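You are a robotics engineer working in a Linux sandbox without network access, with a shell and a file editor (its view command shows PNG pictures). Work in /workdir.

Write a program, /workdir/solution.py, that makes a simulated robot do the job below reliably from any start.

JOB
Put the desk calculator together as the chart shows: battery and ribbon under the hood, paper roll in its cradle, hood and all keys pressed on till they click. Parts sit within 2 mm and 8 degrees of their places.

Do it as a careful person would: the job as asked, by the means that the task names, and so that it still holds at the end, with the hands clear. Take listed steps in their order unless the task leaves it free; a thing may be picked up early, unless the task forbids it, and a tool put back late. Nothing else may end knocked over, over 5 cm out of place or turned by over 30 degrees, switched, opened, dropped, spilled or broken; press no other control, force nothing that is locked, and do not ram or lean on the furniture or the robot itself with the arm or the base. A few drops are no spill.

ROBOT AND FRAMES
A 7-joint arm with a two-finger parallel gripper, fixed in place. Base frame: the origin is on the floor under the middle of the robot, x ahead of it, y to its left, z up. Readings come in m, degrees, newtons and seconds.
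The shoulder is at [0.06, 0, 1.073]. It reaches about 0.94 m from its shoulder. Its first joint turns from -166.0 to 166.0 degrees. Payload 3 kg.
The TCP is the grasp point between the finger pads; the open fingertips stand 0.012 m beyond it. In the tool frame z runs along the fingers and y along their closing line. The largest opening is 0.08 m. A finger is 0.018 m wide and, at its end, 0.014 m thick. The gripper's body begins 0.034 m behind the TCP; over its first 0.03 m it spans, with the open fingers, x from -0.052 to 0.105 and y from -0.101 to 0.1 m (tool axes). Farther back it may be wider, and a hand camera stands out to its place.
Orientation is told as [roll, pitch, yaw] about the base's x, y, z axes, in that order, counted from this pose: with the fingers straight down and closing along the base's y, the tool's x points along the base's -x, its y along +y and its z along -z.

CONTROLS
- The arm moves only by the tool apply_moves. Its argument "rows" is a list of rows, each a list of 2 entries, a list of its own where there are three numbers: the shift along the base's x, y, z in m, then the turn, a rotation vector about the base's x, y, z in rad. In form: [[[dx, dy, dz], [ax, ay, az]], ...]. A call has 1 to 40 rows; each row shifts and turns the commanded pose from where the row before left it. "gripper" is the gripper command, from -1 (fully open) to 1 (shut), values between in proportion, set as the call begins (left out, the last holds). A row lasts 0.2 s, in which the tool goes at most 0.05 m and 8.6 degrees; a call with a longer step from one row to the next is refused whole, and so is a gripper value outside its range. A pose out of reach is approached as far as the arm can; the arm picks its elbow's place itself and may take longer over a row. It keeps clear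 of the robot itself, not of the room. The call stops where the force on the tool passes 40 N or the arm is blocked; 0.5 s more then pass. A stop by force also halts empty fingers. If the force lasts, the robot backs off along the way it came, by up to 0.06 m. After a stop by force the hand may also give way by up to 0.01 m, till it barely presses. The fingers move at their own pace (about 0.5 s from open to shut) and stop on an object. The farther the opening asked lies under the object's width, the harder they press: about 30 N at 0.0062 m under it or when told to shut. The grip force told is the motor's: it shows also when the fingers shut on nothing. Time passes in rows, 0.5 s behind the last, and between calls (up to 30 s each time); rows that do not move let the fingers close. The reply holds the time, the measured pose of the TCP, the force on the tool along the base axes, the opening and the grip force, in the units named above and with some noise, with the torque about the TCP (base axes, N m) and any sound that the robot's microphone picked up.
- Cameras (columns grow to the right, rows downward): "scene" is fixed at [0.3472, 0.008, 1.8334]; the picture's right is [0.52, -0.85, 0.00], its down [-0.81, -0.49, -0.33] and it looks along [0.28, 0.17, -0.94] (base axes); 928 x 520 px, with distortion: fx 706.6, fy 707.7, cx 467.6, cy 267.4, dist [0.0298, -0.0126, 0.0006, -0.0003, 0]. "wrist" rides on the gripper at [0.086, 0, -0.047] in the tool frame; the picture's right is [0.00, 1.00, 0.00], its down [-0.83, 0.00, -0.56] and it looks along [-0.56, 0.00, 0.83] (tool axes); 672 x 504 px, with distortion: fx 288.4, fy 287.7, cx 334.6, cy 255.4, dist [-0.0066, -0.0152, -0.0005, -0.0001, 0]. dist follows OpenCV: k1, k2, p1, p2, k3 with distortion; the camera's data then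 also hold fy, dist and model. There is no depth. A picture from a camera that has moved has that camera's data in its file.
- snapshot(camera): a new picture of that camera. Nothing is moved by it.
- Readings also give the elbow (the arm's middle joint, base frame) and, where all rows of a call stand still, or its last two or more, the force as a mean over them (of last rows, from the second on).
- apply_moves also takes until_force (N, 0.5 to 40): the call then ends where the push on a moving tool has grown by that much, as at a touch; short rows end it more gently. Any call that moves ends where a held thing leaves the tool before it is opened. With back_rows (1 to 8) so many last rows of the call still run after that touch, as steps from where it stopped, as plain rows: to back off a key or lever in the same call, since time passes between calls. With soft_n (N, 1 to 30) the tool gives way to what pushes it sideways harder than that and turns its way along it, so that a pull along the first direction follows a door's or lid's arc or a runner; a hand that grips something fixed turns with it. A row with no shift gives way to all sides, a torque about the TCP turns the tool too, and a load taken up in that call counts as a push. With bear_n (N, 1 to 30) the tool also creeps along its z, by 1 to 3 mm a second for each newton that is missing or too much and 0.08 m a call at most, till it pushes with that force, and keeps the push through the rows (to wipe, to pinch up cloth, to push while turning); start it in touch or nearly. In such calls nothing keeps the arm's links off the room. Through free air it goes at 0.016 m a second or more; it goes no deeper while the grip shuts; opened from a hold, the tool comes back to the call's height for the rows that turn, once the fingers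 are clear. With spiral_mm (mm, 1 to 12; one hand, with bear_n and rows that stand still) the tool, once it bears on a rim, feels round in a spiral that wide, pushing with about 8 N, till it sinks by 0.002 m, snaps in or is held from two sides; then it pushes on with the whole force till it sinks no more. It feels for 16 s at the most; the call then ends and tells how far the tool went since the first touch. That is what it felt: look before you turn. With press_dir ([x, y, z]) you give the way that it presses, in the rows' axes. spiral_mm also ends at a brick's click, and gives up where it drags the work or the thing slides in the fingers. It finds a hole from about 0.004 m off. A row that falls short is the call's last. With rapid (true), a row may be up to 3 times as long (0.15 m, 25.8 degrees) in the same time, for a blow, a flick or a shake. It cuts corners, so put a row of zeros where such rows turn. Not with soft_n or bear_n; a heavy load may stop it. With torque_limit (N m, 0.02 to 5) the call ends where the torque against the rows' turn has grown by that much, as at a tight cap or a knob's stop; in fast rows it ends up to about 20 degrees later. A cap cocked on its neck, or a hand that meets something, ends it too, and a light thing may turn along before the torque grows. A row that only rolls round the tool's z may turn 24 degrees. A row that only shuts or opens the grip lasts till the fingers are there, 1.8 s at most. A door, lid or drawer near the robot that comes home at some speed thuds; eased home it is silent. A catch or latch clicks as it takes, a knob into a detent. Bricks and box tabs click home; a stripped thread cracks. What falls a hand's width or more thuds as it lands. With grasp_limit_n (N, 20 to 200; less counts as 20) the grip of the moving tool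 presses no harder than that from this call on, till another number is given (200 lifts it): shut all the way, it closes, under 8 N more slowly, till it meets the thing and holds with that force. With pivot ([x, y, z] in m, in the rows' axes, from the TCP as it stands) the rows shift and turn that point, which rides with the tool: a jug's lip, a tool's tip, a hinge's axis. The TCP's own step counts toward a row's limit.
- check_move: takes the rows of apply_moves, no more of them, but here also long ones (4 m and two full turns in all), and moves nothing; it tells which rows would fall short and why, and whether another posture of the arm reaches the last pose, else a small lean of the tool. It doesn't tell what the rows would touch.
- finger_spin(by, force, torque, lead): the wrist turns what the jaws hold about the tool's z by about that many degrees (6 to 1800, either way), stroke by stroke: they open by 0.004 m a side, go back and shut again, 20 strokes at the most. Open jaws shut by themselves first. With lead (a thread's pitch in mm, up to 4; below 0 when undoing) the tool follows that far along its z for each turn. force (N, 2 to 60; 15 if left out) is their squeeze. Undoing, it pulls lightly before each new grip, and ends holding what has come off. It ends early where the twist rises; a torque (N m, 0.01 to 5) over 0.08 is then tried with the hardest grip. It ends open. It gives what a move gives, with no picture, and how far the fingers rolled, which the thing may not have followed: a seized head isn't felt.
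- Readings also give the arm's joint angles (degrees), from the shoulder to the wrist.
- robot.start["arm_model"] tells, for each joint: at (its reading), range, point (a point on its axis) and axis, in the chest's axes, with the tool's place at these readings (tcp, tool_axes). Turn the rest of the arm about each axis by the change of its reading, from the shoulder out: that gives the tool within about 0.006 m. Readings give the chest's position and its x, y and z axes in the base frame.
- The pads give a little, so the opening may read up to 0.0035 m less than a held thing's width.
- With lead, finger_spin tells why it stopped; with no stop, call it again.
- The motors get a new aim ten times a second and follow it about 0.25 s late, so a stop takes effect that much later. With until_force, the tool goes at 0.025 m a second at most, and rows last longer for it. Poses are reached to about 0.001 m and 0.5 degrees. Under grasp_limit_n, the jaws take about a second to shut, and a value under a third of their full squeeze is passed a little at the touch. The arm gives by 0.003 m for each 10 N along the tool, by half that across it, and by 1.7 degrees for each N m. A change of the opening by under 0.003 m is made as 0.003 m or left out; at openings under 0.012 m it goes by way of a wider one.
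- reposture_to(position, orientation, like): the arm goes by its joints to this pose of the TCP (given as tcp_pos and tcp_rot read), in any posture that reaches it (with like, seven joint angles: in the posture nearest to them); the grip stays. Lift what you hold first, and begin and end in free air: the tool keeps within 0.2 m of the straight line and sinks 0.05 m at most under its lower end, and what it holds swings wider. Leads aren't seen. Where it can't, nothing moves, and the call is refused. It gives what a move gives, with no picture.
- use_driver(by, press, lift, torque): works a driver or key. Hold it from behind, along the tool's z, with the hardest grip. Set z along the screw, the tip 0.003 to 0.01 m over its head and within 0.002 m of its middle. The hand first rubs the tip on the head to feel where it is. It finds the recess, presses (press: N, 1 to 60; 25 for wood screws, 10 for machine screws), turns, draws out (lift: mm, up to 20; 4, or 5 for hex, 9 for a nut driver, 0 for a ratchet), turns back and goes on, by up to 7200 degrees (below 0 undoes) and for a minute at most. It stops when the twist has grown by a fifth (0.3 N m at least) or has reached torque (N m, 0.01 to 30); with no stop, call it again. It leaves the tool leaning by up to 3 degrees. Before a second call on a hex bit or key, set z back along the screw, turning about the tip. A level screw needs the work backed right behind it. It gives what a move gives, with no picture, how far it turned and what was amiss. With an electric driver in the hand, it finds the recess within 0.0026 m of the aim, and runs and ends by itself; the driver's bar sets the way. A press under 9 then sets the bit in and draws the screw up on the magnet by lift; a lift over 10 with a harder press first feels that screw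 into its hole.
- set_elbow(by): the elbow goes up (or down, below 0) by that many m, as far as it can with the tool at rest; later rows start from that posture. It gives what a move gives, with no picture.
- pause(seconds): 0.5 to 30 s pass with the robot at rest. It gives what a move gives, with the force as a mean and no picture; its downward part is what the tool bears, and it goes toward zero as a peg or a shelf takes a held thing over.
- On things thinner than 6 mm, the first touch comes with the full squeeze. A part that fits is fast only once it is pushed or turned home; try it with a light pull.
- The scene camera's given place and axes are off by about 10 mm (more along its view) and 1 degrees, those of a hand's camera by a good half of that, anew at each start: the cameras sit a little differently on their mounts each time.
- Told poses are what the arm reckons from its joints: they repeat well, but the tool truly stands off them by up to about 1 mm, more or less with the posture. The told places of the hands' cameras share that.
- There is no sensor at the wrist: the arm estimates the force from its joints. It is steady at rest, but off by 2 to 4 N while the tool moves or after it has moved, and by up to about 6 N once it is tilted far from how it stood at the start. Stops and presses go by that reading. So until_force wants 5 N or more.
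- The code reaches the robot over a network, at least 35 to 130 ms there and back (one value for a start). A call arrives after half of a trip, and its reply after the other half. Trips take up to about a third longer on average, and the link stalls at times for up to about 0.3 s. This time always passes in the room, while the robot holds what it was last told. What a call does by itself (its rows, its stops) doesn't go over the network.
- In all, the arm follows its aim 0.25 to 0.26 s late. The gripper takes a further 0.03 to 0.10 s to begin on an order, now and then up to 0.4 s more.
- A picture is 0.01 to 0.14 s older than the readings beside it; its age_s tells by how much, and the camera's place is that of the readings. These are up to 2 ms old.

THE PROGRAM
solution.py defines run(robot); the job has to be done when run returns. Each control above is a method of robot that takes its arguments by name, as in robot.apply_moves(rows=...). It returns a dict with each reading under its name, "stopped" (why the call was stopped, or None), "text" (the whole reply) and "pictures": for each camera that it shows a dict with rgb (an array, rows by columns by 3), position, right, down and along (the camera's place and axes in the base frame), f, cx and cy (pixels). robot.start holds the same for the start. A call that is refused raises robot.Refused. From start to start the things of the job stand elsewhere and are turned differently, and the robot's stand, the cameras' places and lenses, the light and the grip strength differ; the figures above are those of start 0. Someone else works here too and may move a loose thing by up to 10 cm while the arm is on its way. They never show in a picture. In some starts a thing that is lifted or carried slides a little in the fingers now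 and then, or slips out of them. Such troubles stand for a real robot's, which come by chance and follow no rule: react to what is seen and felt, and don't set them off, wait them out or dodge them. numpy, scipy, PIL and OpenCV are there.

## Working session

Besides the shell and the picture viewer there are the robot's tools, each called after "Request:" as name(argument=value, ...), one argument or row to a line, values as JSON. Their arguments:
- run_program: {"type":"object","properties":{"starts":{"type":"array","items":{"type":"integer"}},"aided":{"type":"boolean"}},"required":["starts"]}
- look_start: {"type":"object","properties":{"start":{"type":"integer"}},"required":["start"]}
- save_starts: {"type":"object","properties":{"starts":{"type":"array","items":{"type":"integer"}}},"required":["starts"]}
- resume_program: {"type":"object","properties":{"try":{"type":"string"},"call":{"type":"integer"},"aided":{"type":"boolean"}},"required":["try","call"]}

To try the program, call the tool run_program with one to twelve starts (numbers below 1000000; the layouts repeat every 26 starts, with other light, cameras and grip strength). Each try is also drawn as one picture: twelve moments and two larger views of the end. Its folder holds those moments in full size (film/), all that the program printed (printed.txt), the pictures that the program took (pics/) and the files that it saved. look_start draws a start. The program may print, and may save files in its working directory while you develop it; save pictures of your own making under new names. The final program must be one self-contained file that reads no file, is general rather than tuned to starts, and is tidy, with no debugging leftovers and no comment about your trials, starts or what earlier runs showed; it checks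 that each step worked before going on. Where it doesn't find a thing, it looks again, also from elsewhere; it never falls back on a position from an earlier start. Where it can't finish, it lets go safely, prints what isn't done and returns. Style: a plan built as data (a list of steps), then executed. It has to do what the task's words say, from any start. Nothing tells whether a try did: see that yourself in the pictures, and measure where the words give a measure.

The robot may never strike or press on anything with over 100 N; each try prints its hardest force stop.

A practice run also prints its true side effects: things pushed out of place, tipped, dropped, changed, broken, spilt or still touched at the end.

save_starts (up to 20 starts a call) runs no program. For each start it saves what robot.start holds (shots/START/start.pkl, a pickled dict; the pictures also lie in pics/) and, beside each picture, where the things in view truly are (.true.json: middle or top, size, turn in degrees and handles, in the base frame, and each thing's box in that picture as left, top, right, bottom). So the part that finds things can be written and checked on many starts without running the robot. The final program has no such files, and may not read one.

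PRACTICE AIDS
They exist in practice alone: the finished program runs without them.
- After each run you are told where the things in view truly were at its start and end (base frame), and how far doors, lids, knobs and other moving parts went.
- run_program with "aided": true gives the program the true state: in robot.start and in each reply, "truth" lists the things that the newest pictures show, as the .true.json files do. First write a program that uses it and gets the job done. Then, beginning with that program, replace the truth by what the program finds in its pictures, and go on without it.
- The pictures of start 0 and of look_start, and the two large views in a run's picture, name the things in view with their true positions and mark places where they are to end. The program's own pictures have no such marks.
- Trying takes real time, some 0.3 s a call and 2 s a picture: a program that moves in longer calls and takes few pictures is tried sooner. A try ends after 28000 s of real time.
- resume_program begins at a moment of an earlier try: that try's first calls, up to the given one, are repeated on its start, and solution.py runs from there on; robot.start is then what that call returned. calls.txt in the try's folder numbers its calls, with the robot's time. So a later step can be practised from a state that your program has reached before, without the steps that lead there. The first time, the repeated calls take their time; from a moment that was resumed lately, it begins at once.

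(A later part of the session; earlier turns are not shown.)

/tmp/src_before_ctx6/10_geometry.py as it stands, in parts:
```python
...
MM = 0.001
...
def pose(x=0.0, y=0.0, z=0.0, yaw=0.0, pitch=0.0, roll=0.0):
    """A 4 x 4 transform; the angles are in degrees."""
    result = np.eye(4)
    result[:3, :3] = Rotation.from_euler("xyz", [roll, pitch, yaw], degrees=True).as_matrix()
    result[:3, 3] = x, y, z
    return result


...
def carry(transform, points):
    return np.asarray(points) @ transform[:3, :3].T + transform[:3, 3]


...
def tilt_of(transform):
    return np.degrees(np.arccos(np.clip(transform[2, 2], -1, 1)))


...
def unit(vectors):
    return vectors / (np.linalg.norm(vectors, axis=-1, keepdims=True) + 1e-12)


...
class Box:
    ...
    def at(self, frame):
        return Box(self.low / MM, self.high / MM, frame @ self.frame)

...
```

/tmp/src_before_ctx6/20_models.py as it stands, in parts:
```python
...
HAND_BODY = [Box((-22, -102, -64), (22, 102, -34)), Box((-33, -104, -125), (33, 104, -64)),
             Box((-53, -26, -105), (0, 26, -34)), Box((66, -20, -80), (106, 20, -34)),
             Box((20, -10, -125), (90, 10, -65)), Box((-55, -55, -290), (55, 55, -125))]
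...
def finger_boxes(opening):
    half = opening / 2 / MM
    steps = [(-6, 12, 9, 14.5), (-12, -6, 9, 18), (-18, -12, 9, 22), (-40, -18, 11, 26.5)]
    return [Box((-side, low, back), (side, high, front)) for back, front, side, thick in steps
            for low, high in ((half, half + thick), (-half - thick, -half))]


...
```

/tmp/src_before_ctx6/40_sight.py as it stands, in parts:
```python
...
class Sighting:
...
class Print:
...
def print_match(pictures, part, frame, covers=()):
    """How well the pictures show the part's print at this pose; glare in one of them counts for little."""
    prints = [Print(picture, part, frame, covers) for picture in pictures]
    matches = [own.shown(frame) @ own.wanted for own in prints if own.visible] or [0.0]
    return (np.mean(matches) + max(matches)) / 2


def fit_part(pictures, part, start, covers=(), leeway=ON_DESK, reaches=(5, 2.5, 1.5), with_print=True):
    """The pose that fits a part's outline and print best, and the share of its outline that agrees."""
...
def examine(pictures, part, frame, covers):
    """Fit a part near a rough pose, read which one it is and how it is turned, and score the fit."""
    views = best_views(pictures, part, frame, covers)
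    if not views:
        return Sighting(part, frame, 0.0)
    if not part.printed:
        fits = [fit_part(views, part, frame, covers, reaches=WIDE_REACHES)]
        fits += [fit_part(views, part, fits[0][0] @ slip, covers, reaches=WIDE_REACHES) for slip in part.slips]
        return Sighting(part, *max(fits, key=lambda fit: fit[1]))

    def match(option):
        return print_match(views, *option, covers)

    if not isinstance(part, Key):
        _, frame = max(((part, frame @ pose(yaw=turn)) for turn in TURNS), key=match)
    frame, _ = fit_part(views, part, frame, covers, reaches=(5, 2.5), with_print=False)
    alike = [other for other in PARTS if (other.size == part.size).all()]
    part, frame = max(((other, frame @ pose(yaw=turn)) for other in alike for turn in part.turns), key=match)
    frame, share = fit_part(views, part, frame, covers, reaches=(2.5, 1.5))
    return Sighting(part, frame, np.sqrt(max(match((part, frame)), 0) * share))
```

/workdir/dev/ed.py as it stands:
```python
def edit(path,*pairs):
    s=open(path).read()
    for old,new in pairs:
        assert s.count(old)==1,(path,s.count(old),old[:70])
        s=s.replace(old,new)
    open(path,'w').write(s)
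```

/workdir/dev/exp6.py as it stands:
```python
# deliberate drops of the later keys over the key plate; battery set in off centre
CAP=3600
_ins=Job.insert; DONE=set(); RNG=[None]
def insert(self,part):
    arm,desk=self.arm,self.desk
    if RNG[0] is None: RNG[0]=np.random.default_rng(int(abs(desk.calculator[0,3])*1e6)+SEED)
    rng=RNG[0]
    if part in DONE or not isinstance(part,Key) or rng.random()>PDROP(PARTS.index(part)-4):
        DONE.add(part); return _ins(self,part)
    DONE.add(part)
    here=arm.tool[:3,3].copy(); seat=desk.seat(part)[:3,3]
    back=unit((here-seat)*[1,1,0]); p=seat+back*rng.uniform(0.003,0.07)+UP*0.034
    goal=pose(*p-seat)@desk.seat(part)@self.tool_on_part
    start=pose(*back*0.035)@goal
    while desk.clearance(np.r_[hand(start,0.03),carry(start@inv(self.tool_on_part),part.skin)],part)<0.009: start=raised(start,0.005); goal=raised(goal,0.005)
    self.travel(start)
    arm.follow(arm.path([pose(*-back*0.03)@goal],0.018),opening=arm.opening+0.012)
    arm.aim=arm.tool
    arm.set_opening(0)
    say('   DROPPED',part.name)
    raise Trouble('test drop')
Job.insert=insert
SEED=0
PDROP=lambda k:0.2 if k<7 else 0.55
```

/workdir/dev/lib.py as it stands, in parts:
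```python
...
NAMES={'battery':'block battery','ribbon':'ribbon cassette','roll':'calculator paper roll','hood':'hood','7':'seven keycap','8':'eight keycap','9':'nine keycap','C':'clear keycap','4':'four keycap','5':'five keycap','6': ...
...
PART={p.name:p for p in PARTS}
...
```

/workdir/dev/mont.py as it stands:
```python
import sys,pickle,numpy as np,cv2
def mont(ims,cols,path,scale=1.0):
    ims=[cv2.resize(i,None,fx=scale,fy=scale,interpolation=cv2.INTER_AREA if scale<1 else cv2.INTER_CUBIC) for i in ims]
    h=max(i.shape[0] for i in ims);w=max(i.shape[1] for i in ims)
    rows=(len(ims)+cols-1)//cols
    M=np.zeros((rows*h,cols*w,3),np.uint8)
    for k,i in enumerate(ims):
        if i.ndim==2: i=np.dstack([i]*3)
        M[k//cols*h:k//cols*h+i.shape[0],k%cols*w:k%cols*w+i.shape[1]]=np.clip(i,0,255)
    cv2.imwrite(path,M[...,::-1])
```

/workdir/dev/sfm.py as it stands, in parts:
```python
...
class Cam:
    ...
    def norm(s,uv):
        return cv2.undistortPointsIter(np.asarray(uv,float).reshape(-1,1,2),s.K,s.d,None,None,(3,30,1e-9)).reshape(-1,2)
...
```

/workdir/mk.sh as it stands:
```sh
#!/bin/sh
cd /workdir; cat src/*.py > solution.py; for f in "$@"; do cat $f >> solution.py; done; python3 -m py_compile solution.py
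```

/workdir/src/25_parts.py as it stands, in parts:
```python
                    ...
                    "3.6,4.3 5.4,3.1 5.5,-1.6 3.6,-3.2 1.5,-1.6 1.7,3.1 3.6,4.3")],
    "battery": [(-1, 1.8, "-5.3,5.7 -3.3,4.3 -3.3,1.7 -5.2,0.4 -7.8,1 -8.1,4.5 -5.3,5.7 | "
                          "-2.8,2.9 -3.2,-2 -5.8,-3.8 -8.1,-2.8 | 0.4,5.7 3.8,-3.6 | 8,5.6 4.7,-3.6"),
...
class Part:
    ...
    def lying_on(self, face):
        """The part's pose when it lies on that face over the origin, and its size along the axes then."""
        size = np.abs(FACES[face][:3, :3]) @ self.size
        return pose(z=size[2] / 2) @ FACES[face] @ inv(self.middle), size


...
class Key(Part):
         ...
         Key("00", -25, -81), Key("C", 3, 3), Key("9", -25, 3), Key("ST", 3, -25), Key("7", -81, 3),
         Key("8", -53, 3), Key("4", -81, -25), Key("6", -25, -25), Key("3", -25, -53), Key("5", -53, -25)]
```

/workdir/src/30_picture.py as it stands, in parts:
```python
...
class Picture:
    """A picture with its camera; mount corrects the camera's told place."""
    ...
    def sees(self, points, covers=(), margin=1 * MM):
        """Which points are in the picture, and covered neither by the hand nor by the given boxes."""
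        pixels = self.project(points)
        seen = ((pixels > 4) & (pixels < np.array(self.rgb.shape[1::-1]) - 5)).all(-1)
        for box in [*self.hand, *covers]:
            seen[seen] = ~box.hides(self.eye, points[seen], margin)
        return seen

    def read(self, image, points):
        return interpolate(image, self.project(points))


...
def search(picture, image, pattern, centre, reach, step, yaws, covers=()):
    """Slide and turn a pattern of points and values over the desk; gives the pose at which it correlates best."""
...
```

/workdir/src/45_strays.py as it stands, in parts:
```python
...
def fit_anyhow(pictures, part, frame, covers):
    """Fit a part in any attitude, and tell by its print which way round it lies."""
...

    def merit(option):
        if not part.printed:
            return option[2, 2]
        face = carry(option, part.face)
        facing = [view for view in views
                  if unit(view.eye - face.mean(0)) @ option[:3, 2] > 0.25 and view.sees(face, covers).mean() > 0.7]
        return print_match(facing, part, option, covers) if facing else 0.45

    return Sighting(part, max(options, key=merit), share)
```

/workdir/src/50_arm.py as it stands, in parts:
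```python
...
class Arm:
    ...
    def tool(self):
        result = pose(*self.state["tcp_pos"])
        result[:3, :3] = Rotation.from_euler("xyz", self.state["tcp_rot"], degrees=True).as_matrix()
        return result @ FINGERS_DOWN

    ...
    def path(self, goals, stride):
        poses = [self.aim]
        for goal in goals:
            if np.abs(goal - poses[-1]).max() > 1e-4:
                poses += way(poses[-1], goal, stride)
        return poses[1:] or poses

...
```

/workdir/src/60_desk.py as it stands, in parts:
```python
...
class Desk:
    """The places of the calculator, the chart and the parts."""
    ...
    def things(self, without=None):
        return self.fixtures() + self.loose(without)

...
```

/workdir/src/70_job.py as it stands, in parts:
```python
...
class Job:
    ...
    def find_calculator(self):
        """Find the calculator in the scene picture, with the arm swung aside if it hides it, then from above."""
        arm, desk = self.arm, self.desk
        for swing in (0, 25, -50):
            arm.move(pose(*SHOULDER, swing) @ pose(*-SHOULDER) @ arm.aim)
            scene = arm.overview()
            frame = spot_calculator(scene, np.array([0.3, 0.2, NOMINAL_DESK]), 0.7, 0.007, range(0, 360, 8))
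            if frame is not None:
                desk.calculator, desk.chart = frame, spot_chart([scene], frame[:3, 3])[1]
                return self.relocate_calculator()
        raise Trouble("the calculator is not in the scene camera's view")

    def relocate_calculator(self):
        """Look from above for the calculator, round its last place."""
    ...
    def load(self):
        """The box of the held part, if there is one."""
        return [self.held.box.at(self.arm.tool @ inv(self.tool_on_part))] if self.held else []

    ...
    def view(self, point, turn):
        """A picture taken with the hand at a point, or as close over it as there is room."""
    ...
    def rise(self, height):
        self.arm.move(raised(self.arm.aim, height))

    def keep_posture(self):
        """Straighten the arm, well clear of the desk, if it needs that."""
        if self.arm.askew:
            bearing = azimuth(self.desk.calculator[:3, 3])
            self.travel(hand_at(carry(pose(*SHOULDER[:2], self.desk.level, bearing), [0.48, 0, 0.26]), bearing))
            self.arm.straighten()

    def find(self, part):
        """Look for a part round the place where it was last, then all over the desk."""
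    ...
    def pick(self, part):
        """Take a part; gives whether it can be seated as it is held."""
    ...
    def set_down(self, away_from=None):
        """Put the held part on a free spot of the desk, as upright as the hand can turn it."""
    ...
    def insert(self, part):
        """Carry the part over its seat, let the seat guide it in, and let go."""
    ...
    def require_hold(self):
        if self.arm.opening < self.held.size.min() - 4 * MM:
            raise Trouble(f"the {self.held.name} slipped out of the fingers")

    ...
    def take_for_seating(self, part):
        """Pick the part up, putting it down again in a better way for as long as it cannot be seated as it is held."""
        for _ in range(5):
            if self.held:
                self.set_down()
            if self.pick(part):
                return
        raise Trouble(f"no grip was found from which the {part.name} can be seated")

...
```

```bash
cd /workdir; cat > /tmp/e4.py <<'EOF'
import sys; sys.path.insert(0,'dev')
from ed import edit
edit('src/25_parts.py',
('''    "battery": [(-1, 1.8,''','''    "socket": [(-1, 5.5, "0,0 0.1,0")],
    "battery": [(-1, 1.8,'''),
('''Key("3", -25, -53), Key("5", -53, -25)]
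''','''Key("3", -25, -53), Key("5", -53, -25)]
OVERTURNED = Key("socket", 0, 0)  # a key that lies upside down shows its socket in place of a print
'''))
edit('src/40_sight.py',
('''    frame, share = fit_part(views, part, frame, covers, reaches=(2.5, 1.5))
    return Sighting(part, frame, np.sqrt(max(match((part, frame)), 0) * share))
''','''    frame, share = fit_part(views, part, frame, covers, reaches=(2.5, 1.5))
    likeness = max(match((part, frame)), 0)
    if isinstance(part, Key) and match((OVERTURNED, frame)) > likeness:
        return Sighting(part, frame, 0.0)
    return Sighting(part, frame, np.sqrt(likeness * share))
'''))
edit('src/45_strays.py',
('''    def merit(option):
        if not part.printed:
            return option[2, 2]
        face = carry(option, part.face)
        facing = [view for view in views
                  if unit(view.eye - face.mean(0)) @ option[:3, 2] > 0.25 and view.sees(face, covers).mean() > 0.7]
        return print_match(facing, part, option, covers) if facing else 0.45
''','''    def facing(kind, option):
        face = carry(option, kind.face)
        return [view for view in views
                if unit(view.eye - face.mean(0)) @ option[:3, 2] > 0.25 and view.sees(face, covers).mean() > 0.7]

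    def merit(option):
        if not part.printed:
            return option[2, 2]
        if facing(part, option):
            return print_match(facing(part, option), part, option, covers)
        flipped = option @ part.lying_on(5)[0]
        underside = facing(OVERTURNED, flipped) if isinstance(part, Key) else []
        return max(0.45, print_match(underside, OVERTURNED, flipped, covers))
'''))
edit('src/70_job.py',
('''        arm, desk = self.arm, self.desk
        if self.held and arm.opening < 5 * MM:
            desk.lying[self.held] = pose(*arm.tool[:2, 3], desk.level)
            lost, self.held = self.held, None
            self.find(lost)
        else:
            self.rise(0.03)
            if self.held:
                self.set_down()
            self.keep_posture()
''','''        arm, desk = self.arm, self.desk
        self.rise(0.03)  # fingers that have lost their part shut meanwhile
        if self.held and arm.opening < 5 * MM:
            desk.lying[self.held] = pose(*arm.tool[:2, 3], desk.level)
            lost, self.held = self.held, None
            self.find(lost)
        elif self.held:
            self.set_down()
        self.keep_posture()
'''),
('''            if self.held:
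                self.set_down()
            if self.pick(part):
''','''            if self.held:
                self.require_hold()
                self.set_down()
            if self.pick(part):
'''))
EOF
python3 /tmp/e4.py; ./mk.sh; cat > dev/s2.py <<'EOF'
# which way up does fit_anyhow take stray keys? (last 4 looks of each study)
exec(open('dev/lib.py').read())
import collections
tot=collections.Counter()
for run in sys.argv[1:]:
  for d in sorted(glob.glob(f'runs/{run}*')):
    try: L=pickle.load(open(d+'/log.pkl','rb'))['log']
    except Exception: continue
    i=0; done=set()
    while i<len(L)-3:
        tag=L[i]['tag'].split('/')[-1]
        if not(tag.startswith('study:') and all(e['tag']==L[i]['tag'] for e in L[i:i+4])): i+=1; continue
        es=L[i:i+4]; i+=4; n=tag[6:]; p=PART[n]
        if not isinstance(p,Key) or n not in es[0]['lying']: continue
        t=next((t for t in es[-1]['truth'] or [] if t['name'].startswith(NAMES[n])),None); F=es[0]['lying'][n]
        if t is None or np.linalg.norm((F@p.middle)[:3,3]-t['centre'])>0.003: continue
        key=(n,tuple(t['centre']))
        if key in done: continue
        done.add(key)
        pics=[]
        for e in es:
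            dd=dict(e['data']); dd['rgb']=cv2.imdecode(e['jpg'],1); pics.append(Picture(dd,e['mount'],[b.at(e['tool']) for b in finger_boxes(e['opening']+MM)+HAND_BODY[:1]]))
        dk=Desk(); dk.calculator=es[0]['calc']; dk.chart=pose(5,5,0); dk.seated=[PART[k] for k in es[0]['seated']]
        s=fit_anyhow(pics,p,F,dk.things(p)); ok=abs(tilt_of(s.frame)-t.get('tilt',0))<15; was=abs(tilt_of(F)-t.get('tilt',0))<15
        tot[ok,was]+=1
        if not ok or not was: print(d[5:],i-4,n,'true',t.get('tilt',0),'before %.0f'%tilt_of(F),'now %.0f'%tilt_of(s.frame),'%.2f'%s.score)
print(tot)
EOF
time python3 dev/s2.py 027 028 030 032
```

```text
028_start41 206 4 true 53 before 175 now 169 0.60
028_start42 165 4 true 111 before 81 now 111 0.92
028_start43 30 ST true 0 before 92 now 103 0.50
028_start47 195 6 true 116 before 93 now 84 0.50
030_start63 198 6 true 3 before 86 now 85 0.60
032_start69 79 C true 180 before 2 now 178 1.00
032_start69 100 C true 180 before 3 now 179 0.99
032_start69 139 C true 180 before 0 now 180 0.97
032_start69 335 C true 180 before 0 now 179 0.89
032_start73 100 C true 135 before 155 now 155 0.56
032_start73 229 C true 180 before 2 now 178 0.91
Counter({(np.True_, np.True_): 91, (np.True_, np.False_): 6, (np.False_, np.False_): 5})
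real	0m27.768s
user	0m26.955s
sys	0m0.681s
```

```bash
cd /workdir; sed -i 's/^CAP=3600/CAP=5000/' dev/exp6.py; ./mk.sh dev/hooks.py dev/exp6.py
```

```text
(no output)
```

Request:
run_program(
  starts=[69,73,75,76,77,78],
  aided=true,
)

```text
start 69: the program ran to its end; ended at 1538 s after 754 calls; force stops 0; side effects: none; picture: runs/033_start69/film.png
truly, at the start (base frame, m): desk calculator middle [0.544, 0.389, 0.813], turned -45.0 degrees; block battery middle [0.642, 0.221, 0.789], turned -11.0 degrees; ribbon cassette middle [0.744, 0.183, 0.789], turned 59.0 degrees; calculator paper roll middle [0.282, 0.647, 0.802], turned -78.0 degrees; seven keycap middle [0.396, 0.576, 0.787], turned 74.0 degrees; eight keycap middle [0.866, 0.194, 0.787], turned 34.0 degrees; nine keycap middle [0.51, 0.545, 0.787], turned 129.0 degrees; clear keycap middle [0.371, 0.629, 0.787], turned -75.0 degrees; four keycap middle [0.448, 0.304, 0.787], turned 155.0 degrees; five keycap middle [0.462, 0.601, 0.787], turned 84.0 degrees; six keycap middle [0.825, 0.236, 0.787], turned 152.0 degrees; subtotal keycap middle [0.621, 0.152, 0.787], turned -95.0 degrees; one keycap middle [0.31, 0.566, 0.787], turned 21.0 degrees; two keycap middle [0.729, 0.122, 0.787], turned -42.0 degrees; three keycap middle [0.224, 0.575, 0.787], turned -37.0 degrees; add keycap middle [0.34, 0.52, 0.787], turned 17.0 degrees
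truly, at the end (base frame, m): desk calculator middle [0.545, 0.389, 0.813], turned -45.0 degrees; block battery middle [0.545, 0.297, 0.825], turned -45.0 degrees; ribbon cassette middle [0.582, 0.333, 0.825], turned -45.0 degrees; calculator paper roll middle [0.638, 0.389, 0.842], turned 135.0 degrees; seven keycap middle [0.49, 0.448, 0.828], turned -45.0 degrees; eight keycap middle [0.51, 0.428, 0.828], turned -46.0 degrees; nine keycap middle [0.53, 0.408, 0.828], turned -45.0 degrees; clear keycap middle [0.549, 0.388, 0.828], turned -45.0 degrees; four keycap middle [0.47, 0.428, 0.828], turned -45.0 degrees; five keycap middle [0.49, 0.408, 0.828], turned -43.0 degrees; six keycap middle [0.51, 0.388, 0.828], turned -45.0 degrees; subtotal keycap middle [0.53, 0.368, 0.828], turned -45.0 degrees; one keycap middle [0.451, 0.408, 0.828], turned -45.0 degrees; two keycap middle [0.47, 0.388, 0.828], turned -45.0 degrees; three keycap middle [0.49, 0.368, 0.828], turned -45.0 degrees; add keycap middle [0.5, 0.339, 0.828], turned -45.0 degrees
fit the ribbon: a move was stopped: stopped in row 10: the held thing left the tool; the commanded pose is now the measured one
fit the 2: test drop
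fit the ADD: the ADD slid in the fingers
fit the C: test drop
fit the 9: a move was stopped: stopped in row 7: the held thing left the tool; the commanded pose is now the measured one
fit the ST: test drop
fit the 7: test drop
fit the 8: test drop
fit the 5: test drop
The calculator is put together.
seated 18 real 1957

start 73: the program ran to its end; ended at 1726 s after 801 calls; force stops 0; side effects: none; picture: runs/033_start73/film.png
truly, at the start (base frame, m): desk calculator middle [0.403, 0.389, 0.813], turned -45.0 degrees; block battery middle [0.501, 0.171, 0.789], turned -146.0 degrees; ribbon cassette middle [0.646, 0.26, 0.789], turned -179.0 degrees; calculator paper roll middle [0.144, 0.58, 0.802], turned 48.0 degrees; seven keycap middle [0.245, 0.571, 0.787], turned 44.0 degrees; eight keycap middle [0.509, 0.281, 0.787], turned -102.0 degrees; nine keycap middle [0.215, 0.593, 0.787], turned -119.0 degrees; clear keycap middle [0.24, 0.448, 0.787], turned 132.0 degrees; four keycap middle [0.581, 0.294, 0.787], turned 5.0 degrees; five keycap middle [0.206, 0.414, 0.787], turned 3.0 degrees; six keycap middle [0.268, 0.344, 0.787], turned -137.0 degrees; subtotal keycap middle [0.543, 0.229, 0.787], turned -174.0 degrees; one keycap middle [0.203, 0.687, 0.787], turned 47.0 degrees; two keycap middle [0.579, 0.058, 0.787], turned -122.0 degrees; three keycap middle [0.146, 0.512, 0.787], turned -52.0 degrees; add keycap middle [0.325, 0.533, 0.787], turned -74.0 degrees
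truly, at the end (base frame, m): desk calculator middle [0.404, 0.388, 0.813], turned -45.0 degrees; block battery middle [0.405, 0.295, 0.825], turned -45.0 degrees; ribbon cassette middle [0.443, 0.332, 0.825], turned -45.0 degrees; calculator paper roll middle [0.497, 0.389, 0.842], turned -45.0 degrees; seven keycap middle [0.35, 0.446, 0.828], turned -45.0 degrees; eight keycap middle [0.369, 0.427, 0.828], turned -45.0 degrees; nine keycap middle [0.389, 0.407, 0.828], turned -45.0 degrees; clear keycap middle [0.409, 0.387, 0.828], turned -45.0 degrees; four keycap middle [0.33, 0.427, 0.828], turned -45.0 degrees; five keycap middle [0.35, 0.407, 0.828], turned -44.0 degrees; six keycap middle [0.37, 0.387, 0.828], turned -45.0 degrees; subtotal keycap middle [0.389, 0.367, 0.828], turned -44.0 degrees; one keycap middle [0.31, 0.407, 0.828], turned -45.0 degrees; two keycap middle [0.33, 0.387, 0.828], turned -45.0 degrees; three keycap middle [0.35, 0.367, 0.828], turned -44.0 degrees; add keycap middle [0.36, 0.338, 0.828], turned -45.0 degrees
fit the roll: the roll slid in the fingers
fit the 2: test drop
fit the ST: test drop
fit the 8: test drop
fit the 4: test drop
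fit the 3: test drop
The calculator is put together.
seated 18 real 2261

start 75: the program ran to its end; ended at 1501 s after 755 calls; force stops 0; side effects: none; picture: runs/033_start75/film.png
truly, at the start (base frame, m): desk calculator middle [0.31, 0.56, 0.813], turned 0.0 degrees; block battery middle [0.61, 0.438, 0.789], turned 61.0 degrees; ribbon cassette middle [0.501, 0.635, 0.789], turned -75.0 degrees; calculator paper roll middle [0.01, 0.636, 0.802], turned -169.0 degrees; seven keycap middle [0.045, 0.559, 0.787], turned -157.0 degrees; eight keycap middle [0.677, 0.652, 0.787], turned 0.0 degrees; nine keycap middle [-0.038, 0.568, 0.787], turned -33.0 degrees; clear keycap middle [0.003, 0.582, 0.787], turned 180.0 degrees; four keycap middle [0.773, 0.501, 0.787], turned -177.0 degrees; five keycap middle [0.176, 0.447, 0.787], turned -14.0 degrees; six keycap middle [0.522, 0.496, 0.787], turned -129.0 degrees; subtotal keycap middle [0.453, 0.581, 0.787], turned -143.0 degrees; one keycap middle [0.122, 0.66, 0.787], turned 155.0 degrees; two keycap middle [0.728, 0.594, 0.787], turned 54.0 degrees; three keycap middle [0.161, 0.601, 0.787], turned 151.0 degrees; add keycap middle [0.034, 0.502, 0.787], turned 120.0 degrees
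truly, at the end (base frame, m): desk calculator middle [0.31, 0.56, 0.813], turned 0.0 degrees; block battery middle [0.376, 0.494, 0.825], turned 0.0 degrees; ribbon cassette middle [0.377, 0.547, 0.825], turned 0.0 degrees; calculator paper roll middle [0.375, 0.626, 0.842], turned -180.0 degrees; seven keycap middle [0.23, 0.563, 0.828], turned 1.0 degrees; eight keycap middle [0.258, 0.563, 0.828], turned 0.0 degrees; nine keycap middle [0.286, 0.563, 0.828], turned 0.0 degrees; clear keycap middle [0.314, 0.563, 0.828], turned 0.0 degrees; four keycap middle [0.23, 0.535, 0.828], turned -2.0 degrees; five keycap middle [0.258, 0.535, 0.828], turned 0.0 degrees; six keycap middle [0.286, 0.535, 0.828], turned -1.0 degrees; subtotal keycap middle [0.314, 0.535, 0.828], turned 0.0 degrees; one keycap middle [0.23, 0.507, 0.828], turned 0.0 degrees; two keycap middle [0.258, 0.507, 0.828], turned 1.0 degrees; three keycap middle [0.286, 0.507, 0.828], turned 0.0 degrees; add keycap middle [0.314, 0.493, 0.828], turned 1.0 degrees
fit the battery: the battery does not go in
fit the 1: test drop
fit the 0: test drop
fit the C: test drop
fit the 7: test drop
fit the 8: test drop
The calculator is put together.
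seated 18 real 1991

start 76: the program ran to its end; ended at 1314 s after 656 calls; force stops 0; side effects: none; picture: runs/033_start76/film.png
truly, at the start (base frame, m): desk calculator middle [0.403, 0.46, 0.813], turned -45.0 degrees; block battery middle [0.493, 0.242, 0.789], turned 118.0 degrees; ribbon cassette middle [0.667, 0.321, 0.789], turned -44.0 degrees; calculator paper roll middle [0.113, 0.685, 0.802], turned -15.0 degrees; seven keycap middle [0.325, 0.656, 0.787], turned -19.0 degrees; eight keycap middle [0.424, 0.284, 0.787], turned 13.0 degrees; nine keycap middle [0.257, 0.606, 0.787], turned 45.0 degrees; clear keycap middle [0.211, 0.644, 0.787], turned 170.0 degrees; four keycap middle [0.715, 0.252, 0.787], turned 52.0 degrees; five keycap middle [0.276, 0.53, 0.787], turned -56.0 degrees; six keycap middle [0.558, 0.35, 0.787], turned 56.0 degrees; subtotal keycap middle [0.51, 0.183, 0.787], turned 100.0 degrees; one keycap middle [0.274, 0.723, 0.787], turned 162.0 degrees; two keycap middle [0.531, 0.385, 0.787], turned -20.0 degrees; three keycap middle [0.239, 0.492, 0.787], turned 94.0 degrees; add keycap middle [0.193, 0.731, 0.787], turned -1.0 degrees
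truly, at the end (base frame, m): desk calculator middle [0.403, 0.459, 0.813], turned -45.0 degrees; block battery middle [0.404, 0.367, 0.825], turned -45.0 degrees; ribbon cassette middle [0.44, 0.403, 0.825], turned -45.0 degrees; calculator paper roll middle [0.496, 0.46, 0.842], turned 135.0 degrees; seven keycap middle [0.348, 0.518, 0.828], turned -45.0 degrees; eight keycap middle [0.368, 0.498, 0.828], turned -45.0 degrees; nine keycap middle [0.388, 0.478, 0.828], turned -45.0 degrees; clear keycap middle [0.408, 0.458, 0.828], turned -44.0 degrees; four keycap middle [0.328, 0.498, 0.828], turned -45.0 degrees; five keycap middle [0.348, 0.478, 0.828], turned -44.0 degrees; six keycap middle [0.368, 0.458, 0.828], turned -45.0 degrees; subtotal keycap middle [0.388, 0.439, 0.828], turned -45.0 degrees; one keycap middle [0.309, 0.478, 0.828], turned -45.0 degrees; two keycap middle [0.328, 0.458, 0.828], turned -45.0 degrees; three keycap middle [0.348, 0.438, 0.828], turned -45.0 degrees; add keycap middle [0.358, 0.409, 0.828], turned -45.0 degrees
fit the roll: the roll slid in the fingers
fit the 9: test drop
fit the 8: test drop
fit the 6: test drop
fit the 3: test drop
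fit the 5: test drop
The calculator is put together.
seated 18 real 1723

start 77: the program ran to its end; ended at 1486 s after 745 calls; force stops 0; side effects: none; picture: runs/033_start77/film.png
truly, at the start (base frame, m): desk calculator middle [0.26, 0.61, 0.813], turned 0.0 degrees; block battery middle [0.531, 0.539, 0.789], turned 14.0 degrees; ribbon cassette middle [0.584, 0.71, 0.789], turned -147.0 degrees; calculator paper roll middle [-0.108, 0.598, 0.802], turned 28.0 degrees; seven keycap middle [0.063, 0.622, 0.787], turned -56.0 degrees; eight keycap middle [0.72, 0.594, 0.787], turned -31.0 degrees; nine keycap middle [0.004, 0.693, 0.787], turned -158.0 degrees; clear keycap middle [0.059, 0.54, 0.787], turned -146.0 degrees; four keycap middle [0.451, 0.562, 0.787], turned 115.0 degrees; five keycap middle [0.108, 0.571, 0.787], turned 169.0 degrees; six keycap middle [0.117, 0.652, 0.787], turned 173.0 degrees; subtotal keycap middle [0.481, 0.605, 0.787], turned 174.0 degrees; one keycap middle [0.438, 0.619, 0.787], turned 151.0 degrees; two keycap middle [0.399, 0.568, 0.787], turned 66.0 degrees; three keycap middle [-0.066, 0.684, 0.787], turned 16.0 degrees; add keycap middle [-0.089, 0.517, 0.787], turned 46.0 degrees
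truly, at the end (base frame, m): desk calculator middle [0.26, 0.609, 0.813], turned 0.0 degrees; block battery middle [0.326, 0.543, 0.825], turned 0.0 degrees; ribbon cassette middle [0.326, 0.594, 0.825], turned -1.0 degrees; calculator paper roll middle [0.326, 0.675, 0.842], turned 0.0 degrees; seven keycap middle [0.18, 0.613, 0.828], turned 0.0 degrees; eight keycap middle [0.208, 0.612, 0.828], turned 0.0 degrees; nine keycap middle [0.236, 0.612, 0.828], turned 0.0 degrees; clear keycap middle [0.264, 0.612, 0.828], turned 0.0 degrees; four keycap middle [0.18, 0.585, 0.828], turned 0.0 degrees; five keycap middle [0.208, 0.584, 0.828], turned 0.0 degrees; six keycap middle [0.236, 0.584, 0.828], turned 0.0 degrees; subtotal keycap middle [0.264, 0.584, 0.828], turned 0.0 degrees; one keycap middle [0.18, 0.557, 0.828], turned -1.0 degrees; two keycap middle [0.208, 0.556, 0.828], turned 0.0 degrees; three keycap middle [0.236, 0.556, 0.828], turned -1.0 degrees; add keycap middle [0.264, 0.542, 0.828], turned 0.0 degrees
fit the hood: a move was stopped: stopped in row 5: the held thing left the tool; the commanded pose is now the measured one
fit the roll: the roll does not go in
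fit the ADD: test drop
fit the ST: test drop
fit the 7: test drop
fit the 8: test drop
fit the 3: test drop
The calculator is put together.
seated 18 real 1939

start 78: the program ran to its end; ended at 2133 s after 961 calls; force stops 0; side effects: none; picture: runs/033_start78/film.png
truly, at the start (base frame, m): desk calculator middle [0.615, 0.247, 0.813], turned -45.0 degrees; block battery middle [0.913, -0.118, 0.789], turned 123.0 degrees; ribbon cassette middle [0.733, 0.138, 0.789], turned -75.0 degrees; calculator paper roll middle [0.365, 0.435, 0.802], turned -60.0 degrees; seven keycap middle [0.417, 0.492, 0.787], turned -141.0 degrees; eight keycap middle [0.742, 0.042, 0.787], turned 135.0 degrees; nine keycap middle [0.414, 0.363, 0.787], turned -60.0 degrees; clear keycap middle [0.492, 0.323, 0.787], turned 44.0 degrees; four keycap middle [0.952, -0.039, 0.787], turned 132.0 degrees; five keycap middle [0.412, 0.302, 0.787], turned -52.0 degrees; six keycap middle [0.8, 0.159, 0.787], turned 169.0 degrees; subtotal keycap middle [0.588, 0.092, 0.787], turned -8.0 degrees; one keycap middle [0.436, 0.534, 0.787], turned 5.0 degrees; two keycap middle [0.937, 0.015, 0.787], turned -134.0 degrees; three keycap middle [0.501, 0.404, 0.787], turned -5.0 degrees; add keycap middle [0.52, 0.447, 0.787], turned -146.0 degrees
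truly, at the end (base frame, m): desk calculator middle [0.615, 0.248, 0.813], turned -45.0 degrees; block battery middle [0.616, 0.155, 0.825], turned -45.0 degrees; ribbon cassette middle [0.652, 0.192, 0.825], turned -45.0 degrees; calculator paper roll middle [0.709, 0.248, 0.842], turned 135.0 degrees; seven keycap middle [0.561, 0.306, 0.828], turned -45.0 degrees; eight keycap middle [0.581, 0.286, 0.828], turned -45.0 degrees; nine keycap middle [0.6, 0.267, 0.828], turned -45.0 degrees; clear keycap middle [0.62, 0.247, 0.828], turned -46.0 degrees; four keycap middle [0.541, 0.286, 0.828], turned -46.0 degrees; five keycap middle [0.561, 0.267, 0.828], turned -45.0 degrees; six keycap middle [0.581, 0.247, 0.828], turned -45.0 degrees; subtotal keycap middle [0.6, 0.227, 0.828], turned -45.0 degrees; one keycap middle [0.521, 0.267, 0.828], turned -45.0 degrees; two keycap middle [0.541, 0.247, 0.828], turned -45.0 degrees; three keycap middle [0.561, 0.227, 0.828], turned -44.0 degrees; add keycap middle [0.571, 0.197, 0.828], turned -45.0 degrees
fit the 2: test drop
fit the 0: test drop
fit the 8: test drop
fit the 4: test drop
fit the 6: test drop
fit the 3: test drop
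fit the 5: test drop
The calculator is put together.
seated 18 real 2765
```

```bash
cd /workdir; python3 dev/x2.py 033 032 030 029 | cut -c1-170
```

```text
033_start69 calc(-0.8 0.4) | bat (-0.7  0.4 -0.2) y  0 t0 | rib (-0.0  0.1 -0.2) y  0 t0 | rol (-0.1  0.3 -0.0) y  0 t0 | keys [2, -1, 0, 0] zmax 0.828 12
033_start73 calc(-1.3 -0.0) | bat ( 0.2 -0.1 -0.2) y -0 t0 | rib ( 0.9  0.9 -0.2) y -0 t0 | rol (-1.2  0.4 -0.0) y -0 t0 | keys [1, 1, 1, 0] zmax 0.828 12
033_start75 calc(-1.0 0.0) | bat (-0.0 -1.0 -0.2) y  0 t0 | rib ( 1.0  0.0 -0.2) y  0 t0 | rol (-1.0  0.0 -0.0) y  0 t0 | keys [-2, -1, 1, 1] zmax 0.828 12
033_start76 calc(-0.7 0.3) | bat (-0.0  0.9 -0.2) y -0 t0 | rib ( 0.0 -0.2 -0.2) y -0 t0 | rol (-0.6  0.7 -0.0) y -0 t0 | keys [1, 1, 0, 0] zmax 0.828 12
033_start77 calc(-1.1 -0.0) | bat ( 0.2 -0.7 -0.2) y  0 t0 | rib (-0.1 -1.7 -0.2) y -1 t0 | rol (-0.5  0.3 -0.0) y  0 t0 | keys [-1, -1, 0, 0] zmax 0.828 12
033_start78 calc(-1.5 0.1) | bat (-0.1  0.1 -0.2) y -0 t0 | rib (-0.8 -0.3 -0.2) y -0 t0 | rol (-0.1  0.6 -0.0) y -0 t0 | keys [1, -1, -1, 0] zmax 0.828 12
032_start70 calc(-1.5 0.0) | bat ( 0.2  0.3 -0.2) y  1 t0 | rib ( 0.6  0.6 -0.2) y -0 t0 | rol ( 0.4  0.1 -0.0) y -0 t0 | keys [1, 1, 1, 1] zmax 0.828 12
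032_start71 calc(-1.5 0.1) | bat (-0.1  0.1 -0.2) y  1 t0 | rib (-0.1  0.4 -0.2) y -0 t0 | rol ( 0.7 -0.1 -0.0) y -0 t0 | keys [1, 0, 0, 0] zmax 0.828 12
032_start72 calc(-0.6 -0.3) | bat (-0.3 -0.1 -0.2) y  1 t0 | rib (-0.7 -0.5 -0.2) y -0 t0 | rol (-0.1 -0.3 -0.0) y -0 t0 | keys [2, -1, 1, 1] zmax 0.828 12
032_start74 calc(-1.0 -0.5) | bat (-0.3  0.1 -0.2) y -0 t0 | rib ( 0.5 -0.3 -0.2) y -0 t0 | rol (-0.1 -0.8 -0.0) y -0 t0 | keys [2, -2, 1, -1] zmax 0.828 12
030_start64 calc(-0.9 -0.7) | bat (-0.5 -0.4 -0.2) y  0 t0 | rib ( 0.4 -0.1 -0.2) y  0 t0 | rol ( 0.3  0.1 -0.0) y  0 t0 | keys [-2, -1, -1, 0] zmax 0.828 12
030_start65 calc(-1.3 -0.3) | bat (-0.2 -0.1 -0.2) y -0 t0 | rib ( 0.0 -0.1 -0.2) y  1 t0 | rol (-0.1 -0.0 -0.0) y -0 t0 | keys [-2, 1, 1, 1] zmax 0.828 12
030_start66 calc(-0.8 -0.3) | bat ( 0.3 -0.7 -0.2) y  1 t0 | rib ( 0.6 -0.4 -0.2) y -0 t0 | rol (-0.4 -0.2 -0.0) y -0 t0 | keys [-1, 1, 1, 0] zmax 0.828 12
030_start67 calc(-1.3 -0.2) | bat (-0.4  0.6 -0.2) y  1 t0 | rib ( 0.6  0.9 -0.2) y -0 t0 | rol ( 0.0  0.4 -0.0) y -0 t0 | keys [1, 1, 1, 0] zmax 0.828 12
030_start68 calc(-0.4 0.1) | bat ( 0.2 -0.8 -0.2) y -0 t0 | rib ( 0.3 -0.5 -0.2) y -0 t0 | rol ( 0.4 -0.3 -0.0) y -0 t0 | keys [1, -1, 1, 0] zmax 0.828 12
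029_start42 calc(-0.5 -0.0) | bat (-0.5 -0.2 -0.2) y -0 t0 | rib (-0.4  0.1 -0.2) y -0 t0 | rol ( 0.4 -0.4 -0.0) y -0 t0 | keys [2, 1, 1, -1] zmax 0.828 12
029_start51 calc(-1.0 0.0) | bat ( 0.0  0.0 -0.2) y  0 t0 | rib ( 0.0 -0.0 -0.2) y  0 t0 | rol ( 0.0  0.0 -0.0) y  0 t0 | keys [1, -1, 0, 0] zmax 0.828 12
029_start52 calc(-1.0 0.4) | bat (-0.4 -0.6 -0.2) y  0 t0 | rib (-0.8 -0.3 -0.2) y  0 t0 | rol (-0.0 -0.1 -0.0) y  0 t0 | keys [-1, -1, -1, -1] zmax 0.828 12
029_start54 calc(-0.8 -0.4) | bat (-0.2 -0.4 -0.2) y  0 t0 | rib (-0.1  0.1 -0.2) y  0 t0 | rol (-0.0 -0.1 -0.0) y  0 t0 | keys [-1, -1, -1, -1] zmax 0.828 12
029_start55 calc(-0.4 0.1) | bat ( 0.2  0.5 -0.2) y -0 t1 | rib ( 1.0  0.2 -0.2) y -0 t0 | rol (-0.1  0.4 -0.0) y -0 t0 | keys [1, 1, 0, 0] zmax 0.828 12
029_start56 calc(-1.4 0.5) | bat (-0.9  0.4 -0.2) y  0 t0 | rib (-0.6  0.3 -0.2) y  0 t0 | rol (-0.7  0.8 -0.0) y  0 t0 | keys [2, 1, -1, 1] zmax 0.828 12
029_start57 calc(-1.4 -0.2) | bat (-0.6  0.5 -0.2) y  1 t1 | rib ( 0.1  0.1 -0.2) y  0 t0 | rol ( 0.0  0.3 -0.0) y  0 t0 | keys [1, 1, -1, 0] zmax 0.828 12
029_start58 calc(-1.3 -0.4) | bat (-0.6 -1.2 -0.2) y -0 t0 | rib (-0.5  0.6 -0.2) y -0 t0 | rol ( 0.2  0.1 -0.0) y -0 t0 | keys [-2, -2, 0, 0] zmax 0.828 12
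029_start59 calc(-0.8 0.2) | bat (-0.3  0.6 -0.2) y  0 t0 | rib (-0.2  0.2 -0.2) y  0 t0 | rol ( 0.3 -0.3 -0.0) y  0 t0 | keys [-1, 1, -1, 1] zmax 0.828 12
029_start60 calc(-1.1 0.4) | bat (-1.1  0.3 -0.2) y -0 t0 | rib ( 0.4  0.7 -0.2) y -0 t0 | rol (-0.3  0.1 -0.0) y -0 t0 | keys [2, -1, 0, 0] zmax 0.828 12
029_start61 calc(-0.6 -0.1) | bat ( 0.1 -0.9 -0.2) y -0 t0 | rib ( 0.8 -1.3 -0.2) y -0 t0 | rol ( 0.2 -0.4 -0.0) y -0 t0 | keys [-2, 1, 1, 0] zmax 0.828 12
029_start62 calc(-0.6 -0.0) | bat (-0.7 -0.2 -0.2) y  0 t0 | rib (-0.7 -0.6 -0.2) y  0 t0 | rol ( 0.3 -0.4 -0.0) y  0 t0 | keys [-3, -2, -1, -1] zmax 0.828 12
```

```bash
cd /workdir; awk '/ install:ribbon/{f=1} / install:hood/{f=0} f' runs/033_start77/dev.txt | grep -A40 "insert:ribbon" | cut -c1-140 | grep -v "^ *\(press\|trim\|inspect\)" | head -40; python3 - <<'EOF'
exec(open('dev/lib.py').read())
for run in ('033_start77','029_start61'):
  L=pickle.load(open(f'runs/{run}/log.pkl','rb'))['log']; last=None
  for i,e in enumerate(L):
    T={t['name']:t for t in e['truth'] or []}
    if 'ribbon cassette' in T and 'desk calculator' in T and T['ribbon cassette']['centre'][2]>0.82:
        s=(T['ribbon cassette']['centre'],T['desk calculator']['centre'],T['desk calculator']['yaw'])
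        if s!=last: print(run,i,e['tag'][-24:],s, np.round(carry(inv(e['calc']),s[0])*1e3,1))
        last=s
EOF
```

```text
  insert:ribbon real 236
   #111 t186 n22   [65.07 -12.80 80.10 | 0.1 0.2 90.1] e(0.1 0.1 -0.1) w29.0 F(1 -1 -2) q(60 6 -21)  
   #112 look 36
     -> fit_part ('[-0.17 1.28 -0.47 | 1.8 0.1 0.6]', 0.57, 0.5)
     -> fit_calculator ('[-0.22 -0.07 0.16 | 0.0 0.0 -0.1]', 0.97, 93)
   #113 t187 n1   [65.39 -12.34 69.35 | 0.1 0.2 90.3] e(0.4 0.6 0.2) w29.0 F(0 0 0) q(60 6 -21)  
   #114 t189 n9  uf [65.10 -13.35 63.75 | -0.0 0.1 90.2] e(0.1 -0.4 6.6) w29.0 F(-0 -1 -1) q(60 6 -20)  TOUCH  7: the force on the tool chan
   #115 t207 n3  spiral [65.61 -15.75 57.76 | 0.1 0.1 89.3] e(0.6 -2.9 -6.0) w29.0 F(-1 -1 3) q(60 7 -19)  
   #116 t208 n2   [65.71 -15.75 57.76 | 0.1 0.1 89.3] e(0.1 0.0 0.0) w29.0 F(-1 0 4) q(60 7 -19)  
   #117 t209 n1 op36  [65.41 -15.85 57.66 | 0.1 0.1 89.3] e(-0.2 -0.1 -0.1) w36.0 F(0 -1 -2) q(60 7 -19)  
   #118 t210 n4   [66.20 -17.90 109.86 | 0.1 0.1 89.3] e(0.6 -2.2 -2.9) w36.0 F(1 -1 -2) q(59 8 -20)  
   #119 t212 n2   [66.20 -17.90 109.86 | 0.1 0.1 89.3] e(0.6 -2.2 -2.9) w36.0 F(1 -1 -2) q(59 8 -20)  
   #120 t213 n3   [65.99 -14.90 112.15 | 0.1 0.1 89.3] e(0.4 0.8 -0.6) w36.0 F(-0 -2 -0) q(59 8 -20)  
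   #121 look 37
     -> fit_calculator ('[-0.00 -0.96 -0.20 | -0.0 0.0 -0.3]', 0.98, 126)
     -> fit_part ('[0.23 -0.94 -0.07 | -0.0 -0.5 -0.6]', 0.73, 0.88)
     -> seen_near_seat ('ribbon', True)
   #122 t214 n4 op0  [65.13 -12.86 77.49 | 0.1 0.1 89.6] e(0.1 0.1 0.4) w0.0 F(-0 -1 -1) q(59 8 -19)  
   #123 t216 n8  uf [65.24 -12.77 66.09 | 0.1 0.0 89.6] e(0.2 0.2 2.0) w0.0 F(0 -0 1) q(59 8 -19)  
   #124 t218 n5   [65.33 -12.57 66.09 | -0.0 -0.1 89.6] e(0.4 0.5 5.0) w0.0 F(0 -2 7) q(59 8 -19)  
   #125 t219 n3   [65.33 -12.57 66.09 | -0.0 -0.1 89.6] e(0.3 0.6 6.0) w0.0 F(-0 -2 9) q(59 8 -19)  
   #126 t221 n4   [64.90 -13.03 115.49 | 0.1 0.1 89.6] e(-0.0 0.1 0.4) w0.0 F(-0 -2 -1) q(58 9 -19)  
   #127 look 38
     -> fit_calculator ('[0.08 0.04 0.02 | -0.0 0.0 -0.0]', 0.98, 129)
     -> fit_part ('[-0.04 -0.70 -0.25 | 0.6 0.2 -0.1]', 0.78, 0.89)
     -> seen_near_seat ('ribbon', True)
033_start77 36 all:ribbon/insert:ribbon ([0.326, 0.598, 0.847], [0.26, 0.61, 0.813], 0.0) [ 66.2 -13.   66.5]
033_start77 37 ll:ribbon/inspect:ribbon ([0.326, 0.594, 0.825], [0.26, 0.609, 0.813], 0.0) [ 66.4 -16.9  44.4]
029_start61 35 all:ribbon/insert:ribbon ([0.51, 0.262, 0.85], [0.474, 0.318, 0.813], -45.0) [ 64.9 -14.2  69.8]
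029_start61 36 ll:ribbon/inspect:ribbon ([0.511, 0.261, 0.825], [0.474, 0.318, 0.813], -45.0) [ 66.4 -14.   45.1]
```

```bash
cd /workdir; python3 dev/x2.py 033 032 030 029 > /tmp/x2.txt; python3 - <<'EOF'
import re,numpy as np
E={'battery':[],'ribbon':[]}
for line in open('/tmp/x2.txt'):
    run=line.split()[0]; txt=open(f'/workdir/runs/{run}/dev.txt').read()
    for n,nxt in (('battery','ribbon'),('ribbon','hood')):
        true=np.array(re.search(n[:3]+r' \(\s*(\S+)\s+(\S+)',line).groups(),float)
        seg=txt[txt.index(' install:'+n):txt.index(' install:'+nxt)]
        seg=seg[seg.rindex('insert:'+n):]
        ms=[np.array(m,float) for m in re.findall(r"inspect:\w+ real.*?fit_part \('\[(\S+) (\S+)",seg,re.S)]
        E[n].append(np.r_[ms[-1],true])
        if np.linalg.norm(ms[0])>1.0 or len(ms)>2: print(run,n,'measured',*[m.round(1) for m in ms],'true',true)
for n,v in E.items():
    v=np.array(v); e=v[:,:2]-v[:,2:]; print(n,'err mean',e.mean(0).round(2),'sd',e.std(0).round(2),'max',np.abs(e).max(0).round(1),'measured sd',v[:,:2].std(0).round(2),'true sd',v[:,2:].std(0).round(2),'corr',[round(np.corrcoef(v[:,k],v[:,2+k])[0,1],2) for k in (0,1)])
EOF
```

```text
033_start69 battery measured [-0.3  1.2] [-0.5 -0.3] true [-0.7  0.4]
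033_start73 battery measured [-0.1  1.7] [-0.1  0.1] true [ 0.2 -0.1]
033_start73 ribbon measured [ 1.  -0.3] [1.  0.2] true [0.9 0.9]
033_start75 battery measured [0.4 1.4] [ 0.5 -0.9] true [-0. -1.]
033_start76 battery measured [0.1 1.7] [-0.   0.4] true [-0.   0.9]
033_start76 ribbon measured [-0.2 -1. ] [-0.1 -0.6] true [ 0.  -0.2]
032_start70 battery measured [0.  1.5] [-0.   0.2] true [0.2 0.3]
032_start70 ribbon measured [0.4 1. ] [0.2 0.7] true [0.6 0.6]
032_start71 ribbon measured [-0.6 -1. ] [-0.1 -0.1] true [-0.1  0.4]
032_start74 ribbon measured [ 0.2 -1.2] [0.2 0.4] true [ 0.5 -0.3]
030_start68 battery measured [0.2 1.7] [ 0.1 -0.3] true [ 0.2 -0.8]
030_start68 ribbon measured [-0.4 -1.5] [-0.   0.8] true [ 0.3 -0.5]
029_start51 battery measured [0.5 2. ] [-0.1 -1.5] [ 0.2 -0.2] true [0. 0.]
029_start54 battery measured [-0.3  1.3] [-0.   0.3] true [-0.2 -0.4]
029_start55 battery measured [0.7 2.3] [0.5 0.5] true [0.2 0.5]
029_start55 ribbon measured [ 0.9 -0.9] [0.2 0.8] true [1.  0.2]
029_start57 battery measured [0.4 1.4] [0.2 0.3] true [-0.6  0.5]
029_start59 battery measured [-0.4  1.6] [-0.6 -1. ] [-0.2  0.3] true [-0.3  0.6]
battery err mean [0.16 0.09] sd [0.24 0.37] max [0.8 0.9] measured sd [0.29 0.41] true sd [0.37 0.54] corr [np.float64(0.75), np.float64(0.72)]
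ribbon err mean [0.04 0.23] sd [0.45 0.51] max [0.9 1.3] measured sd [0.33 0.47] true sd [0.55 0.58] corr [np.float64(0.58), np.float64(0.55)]
```

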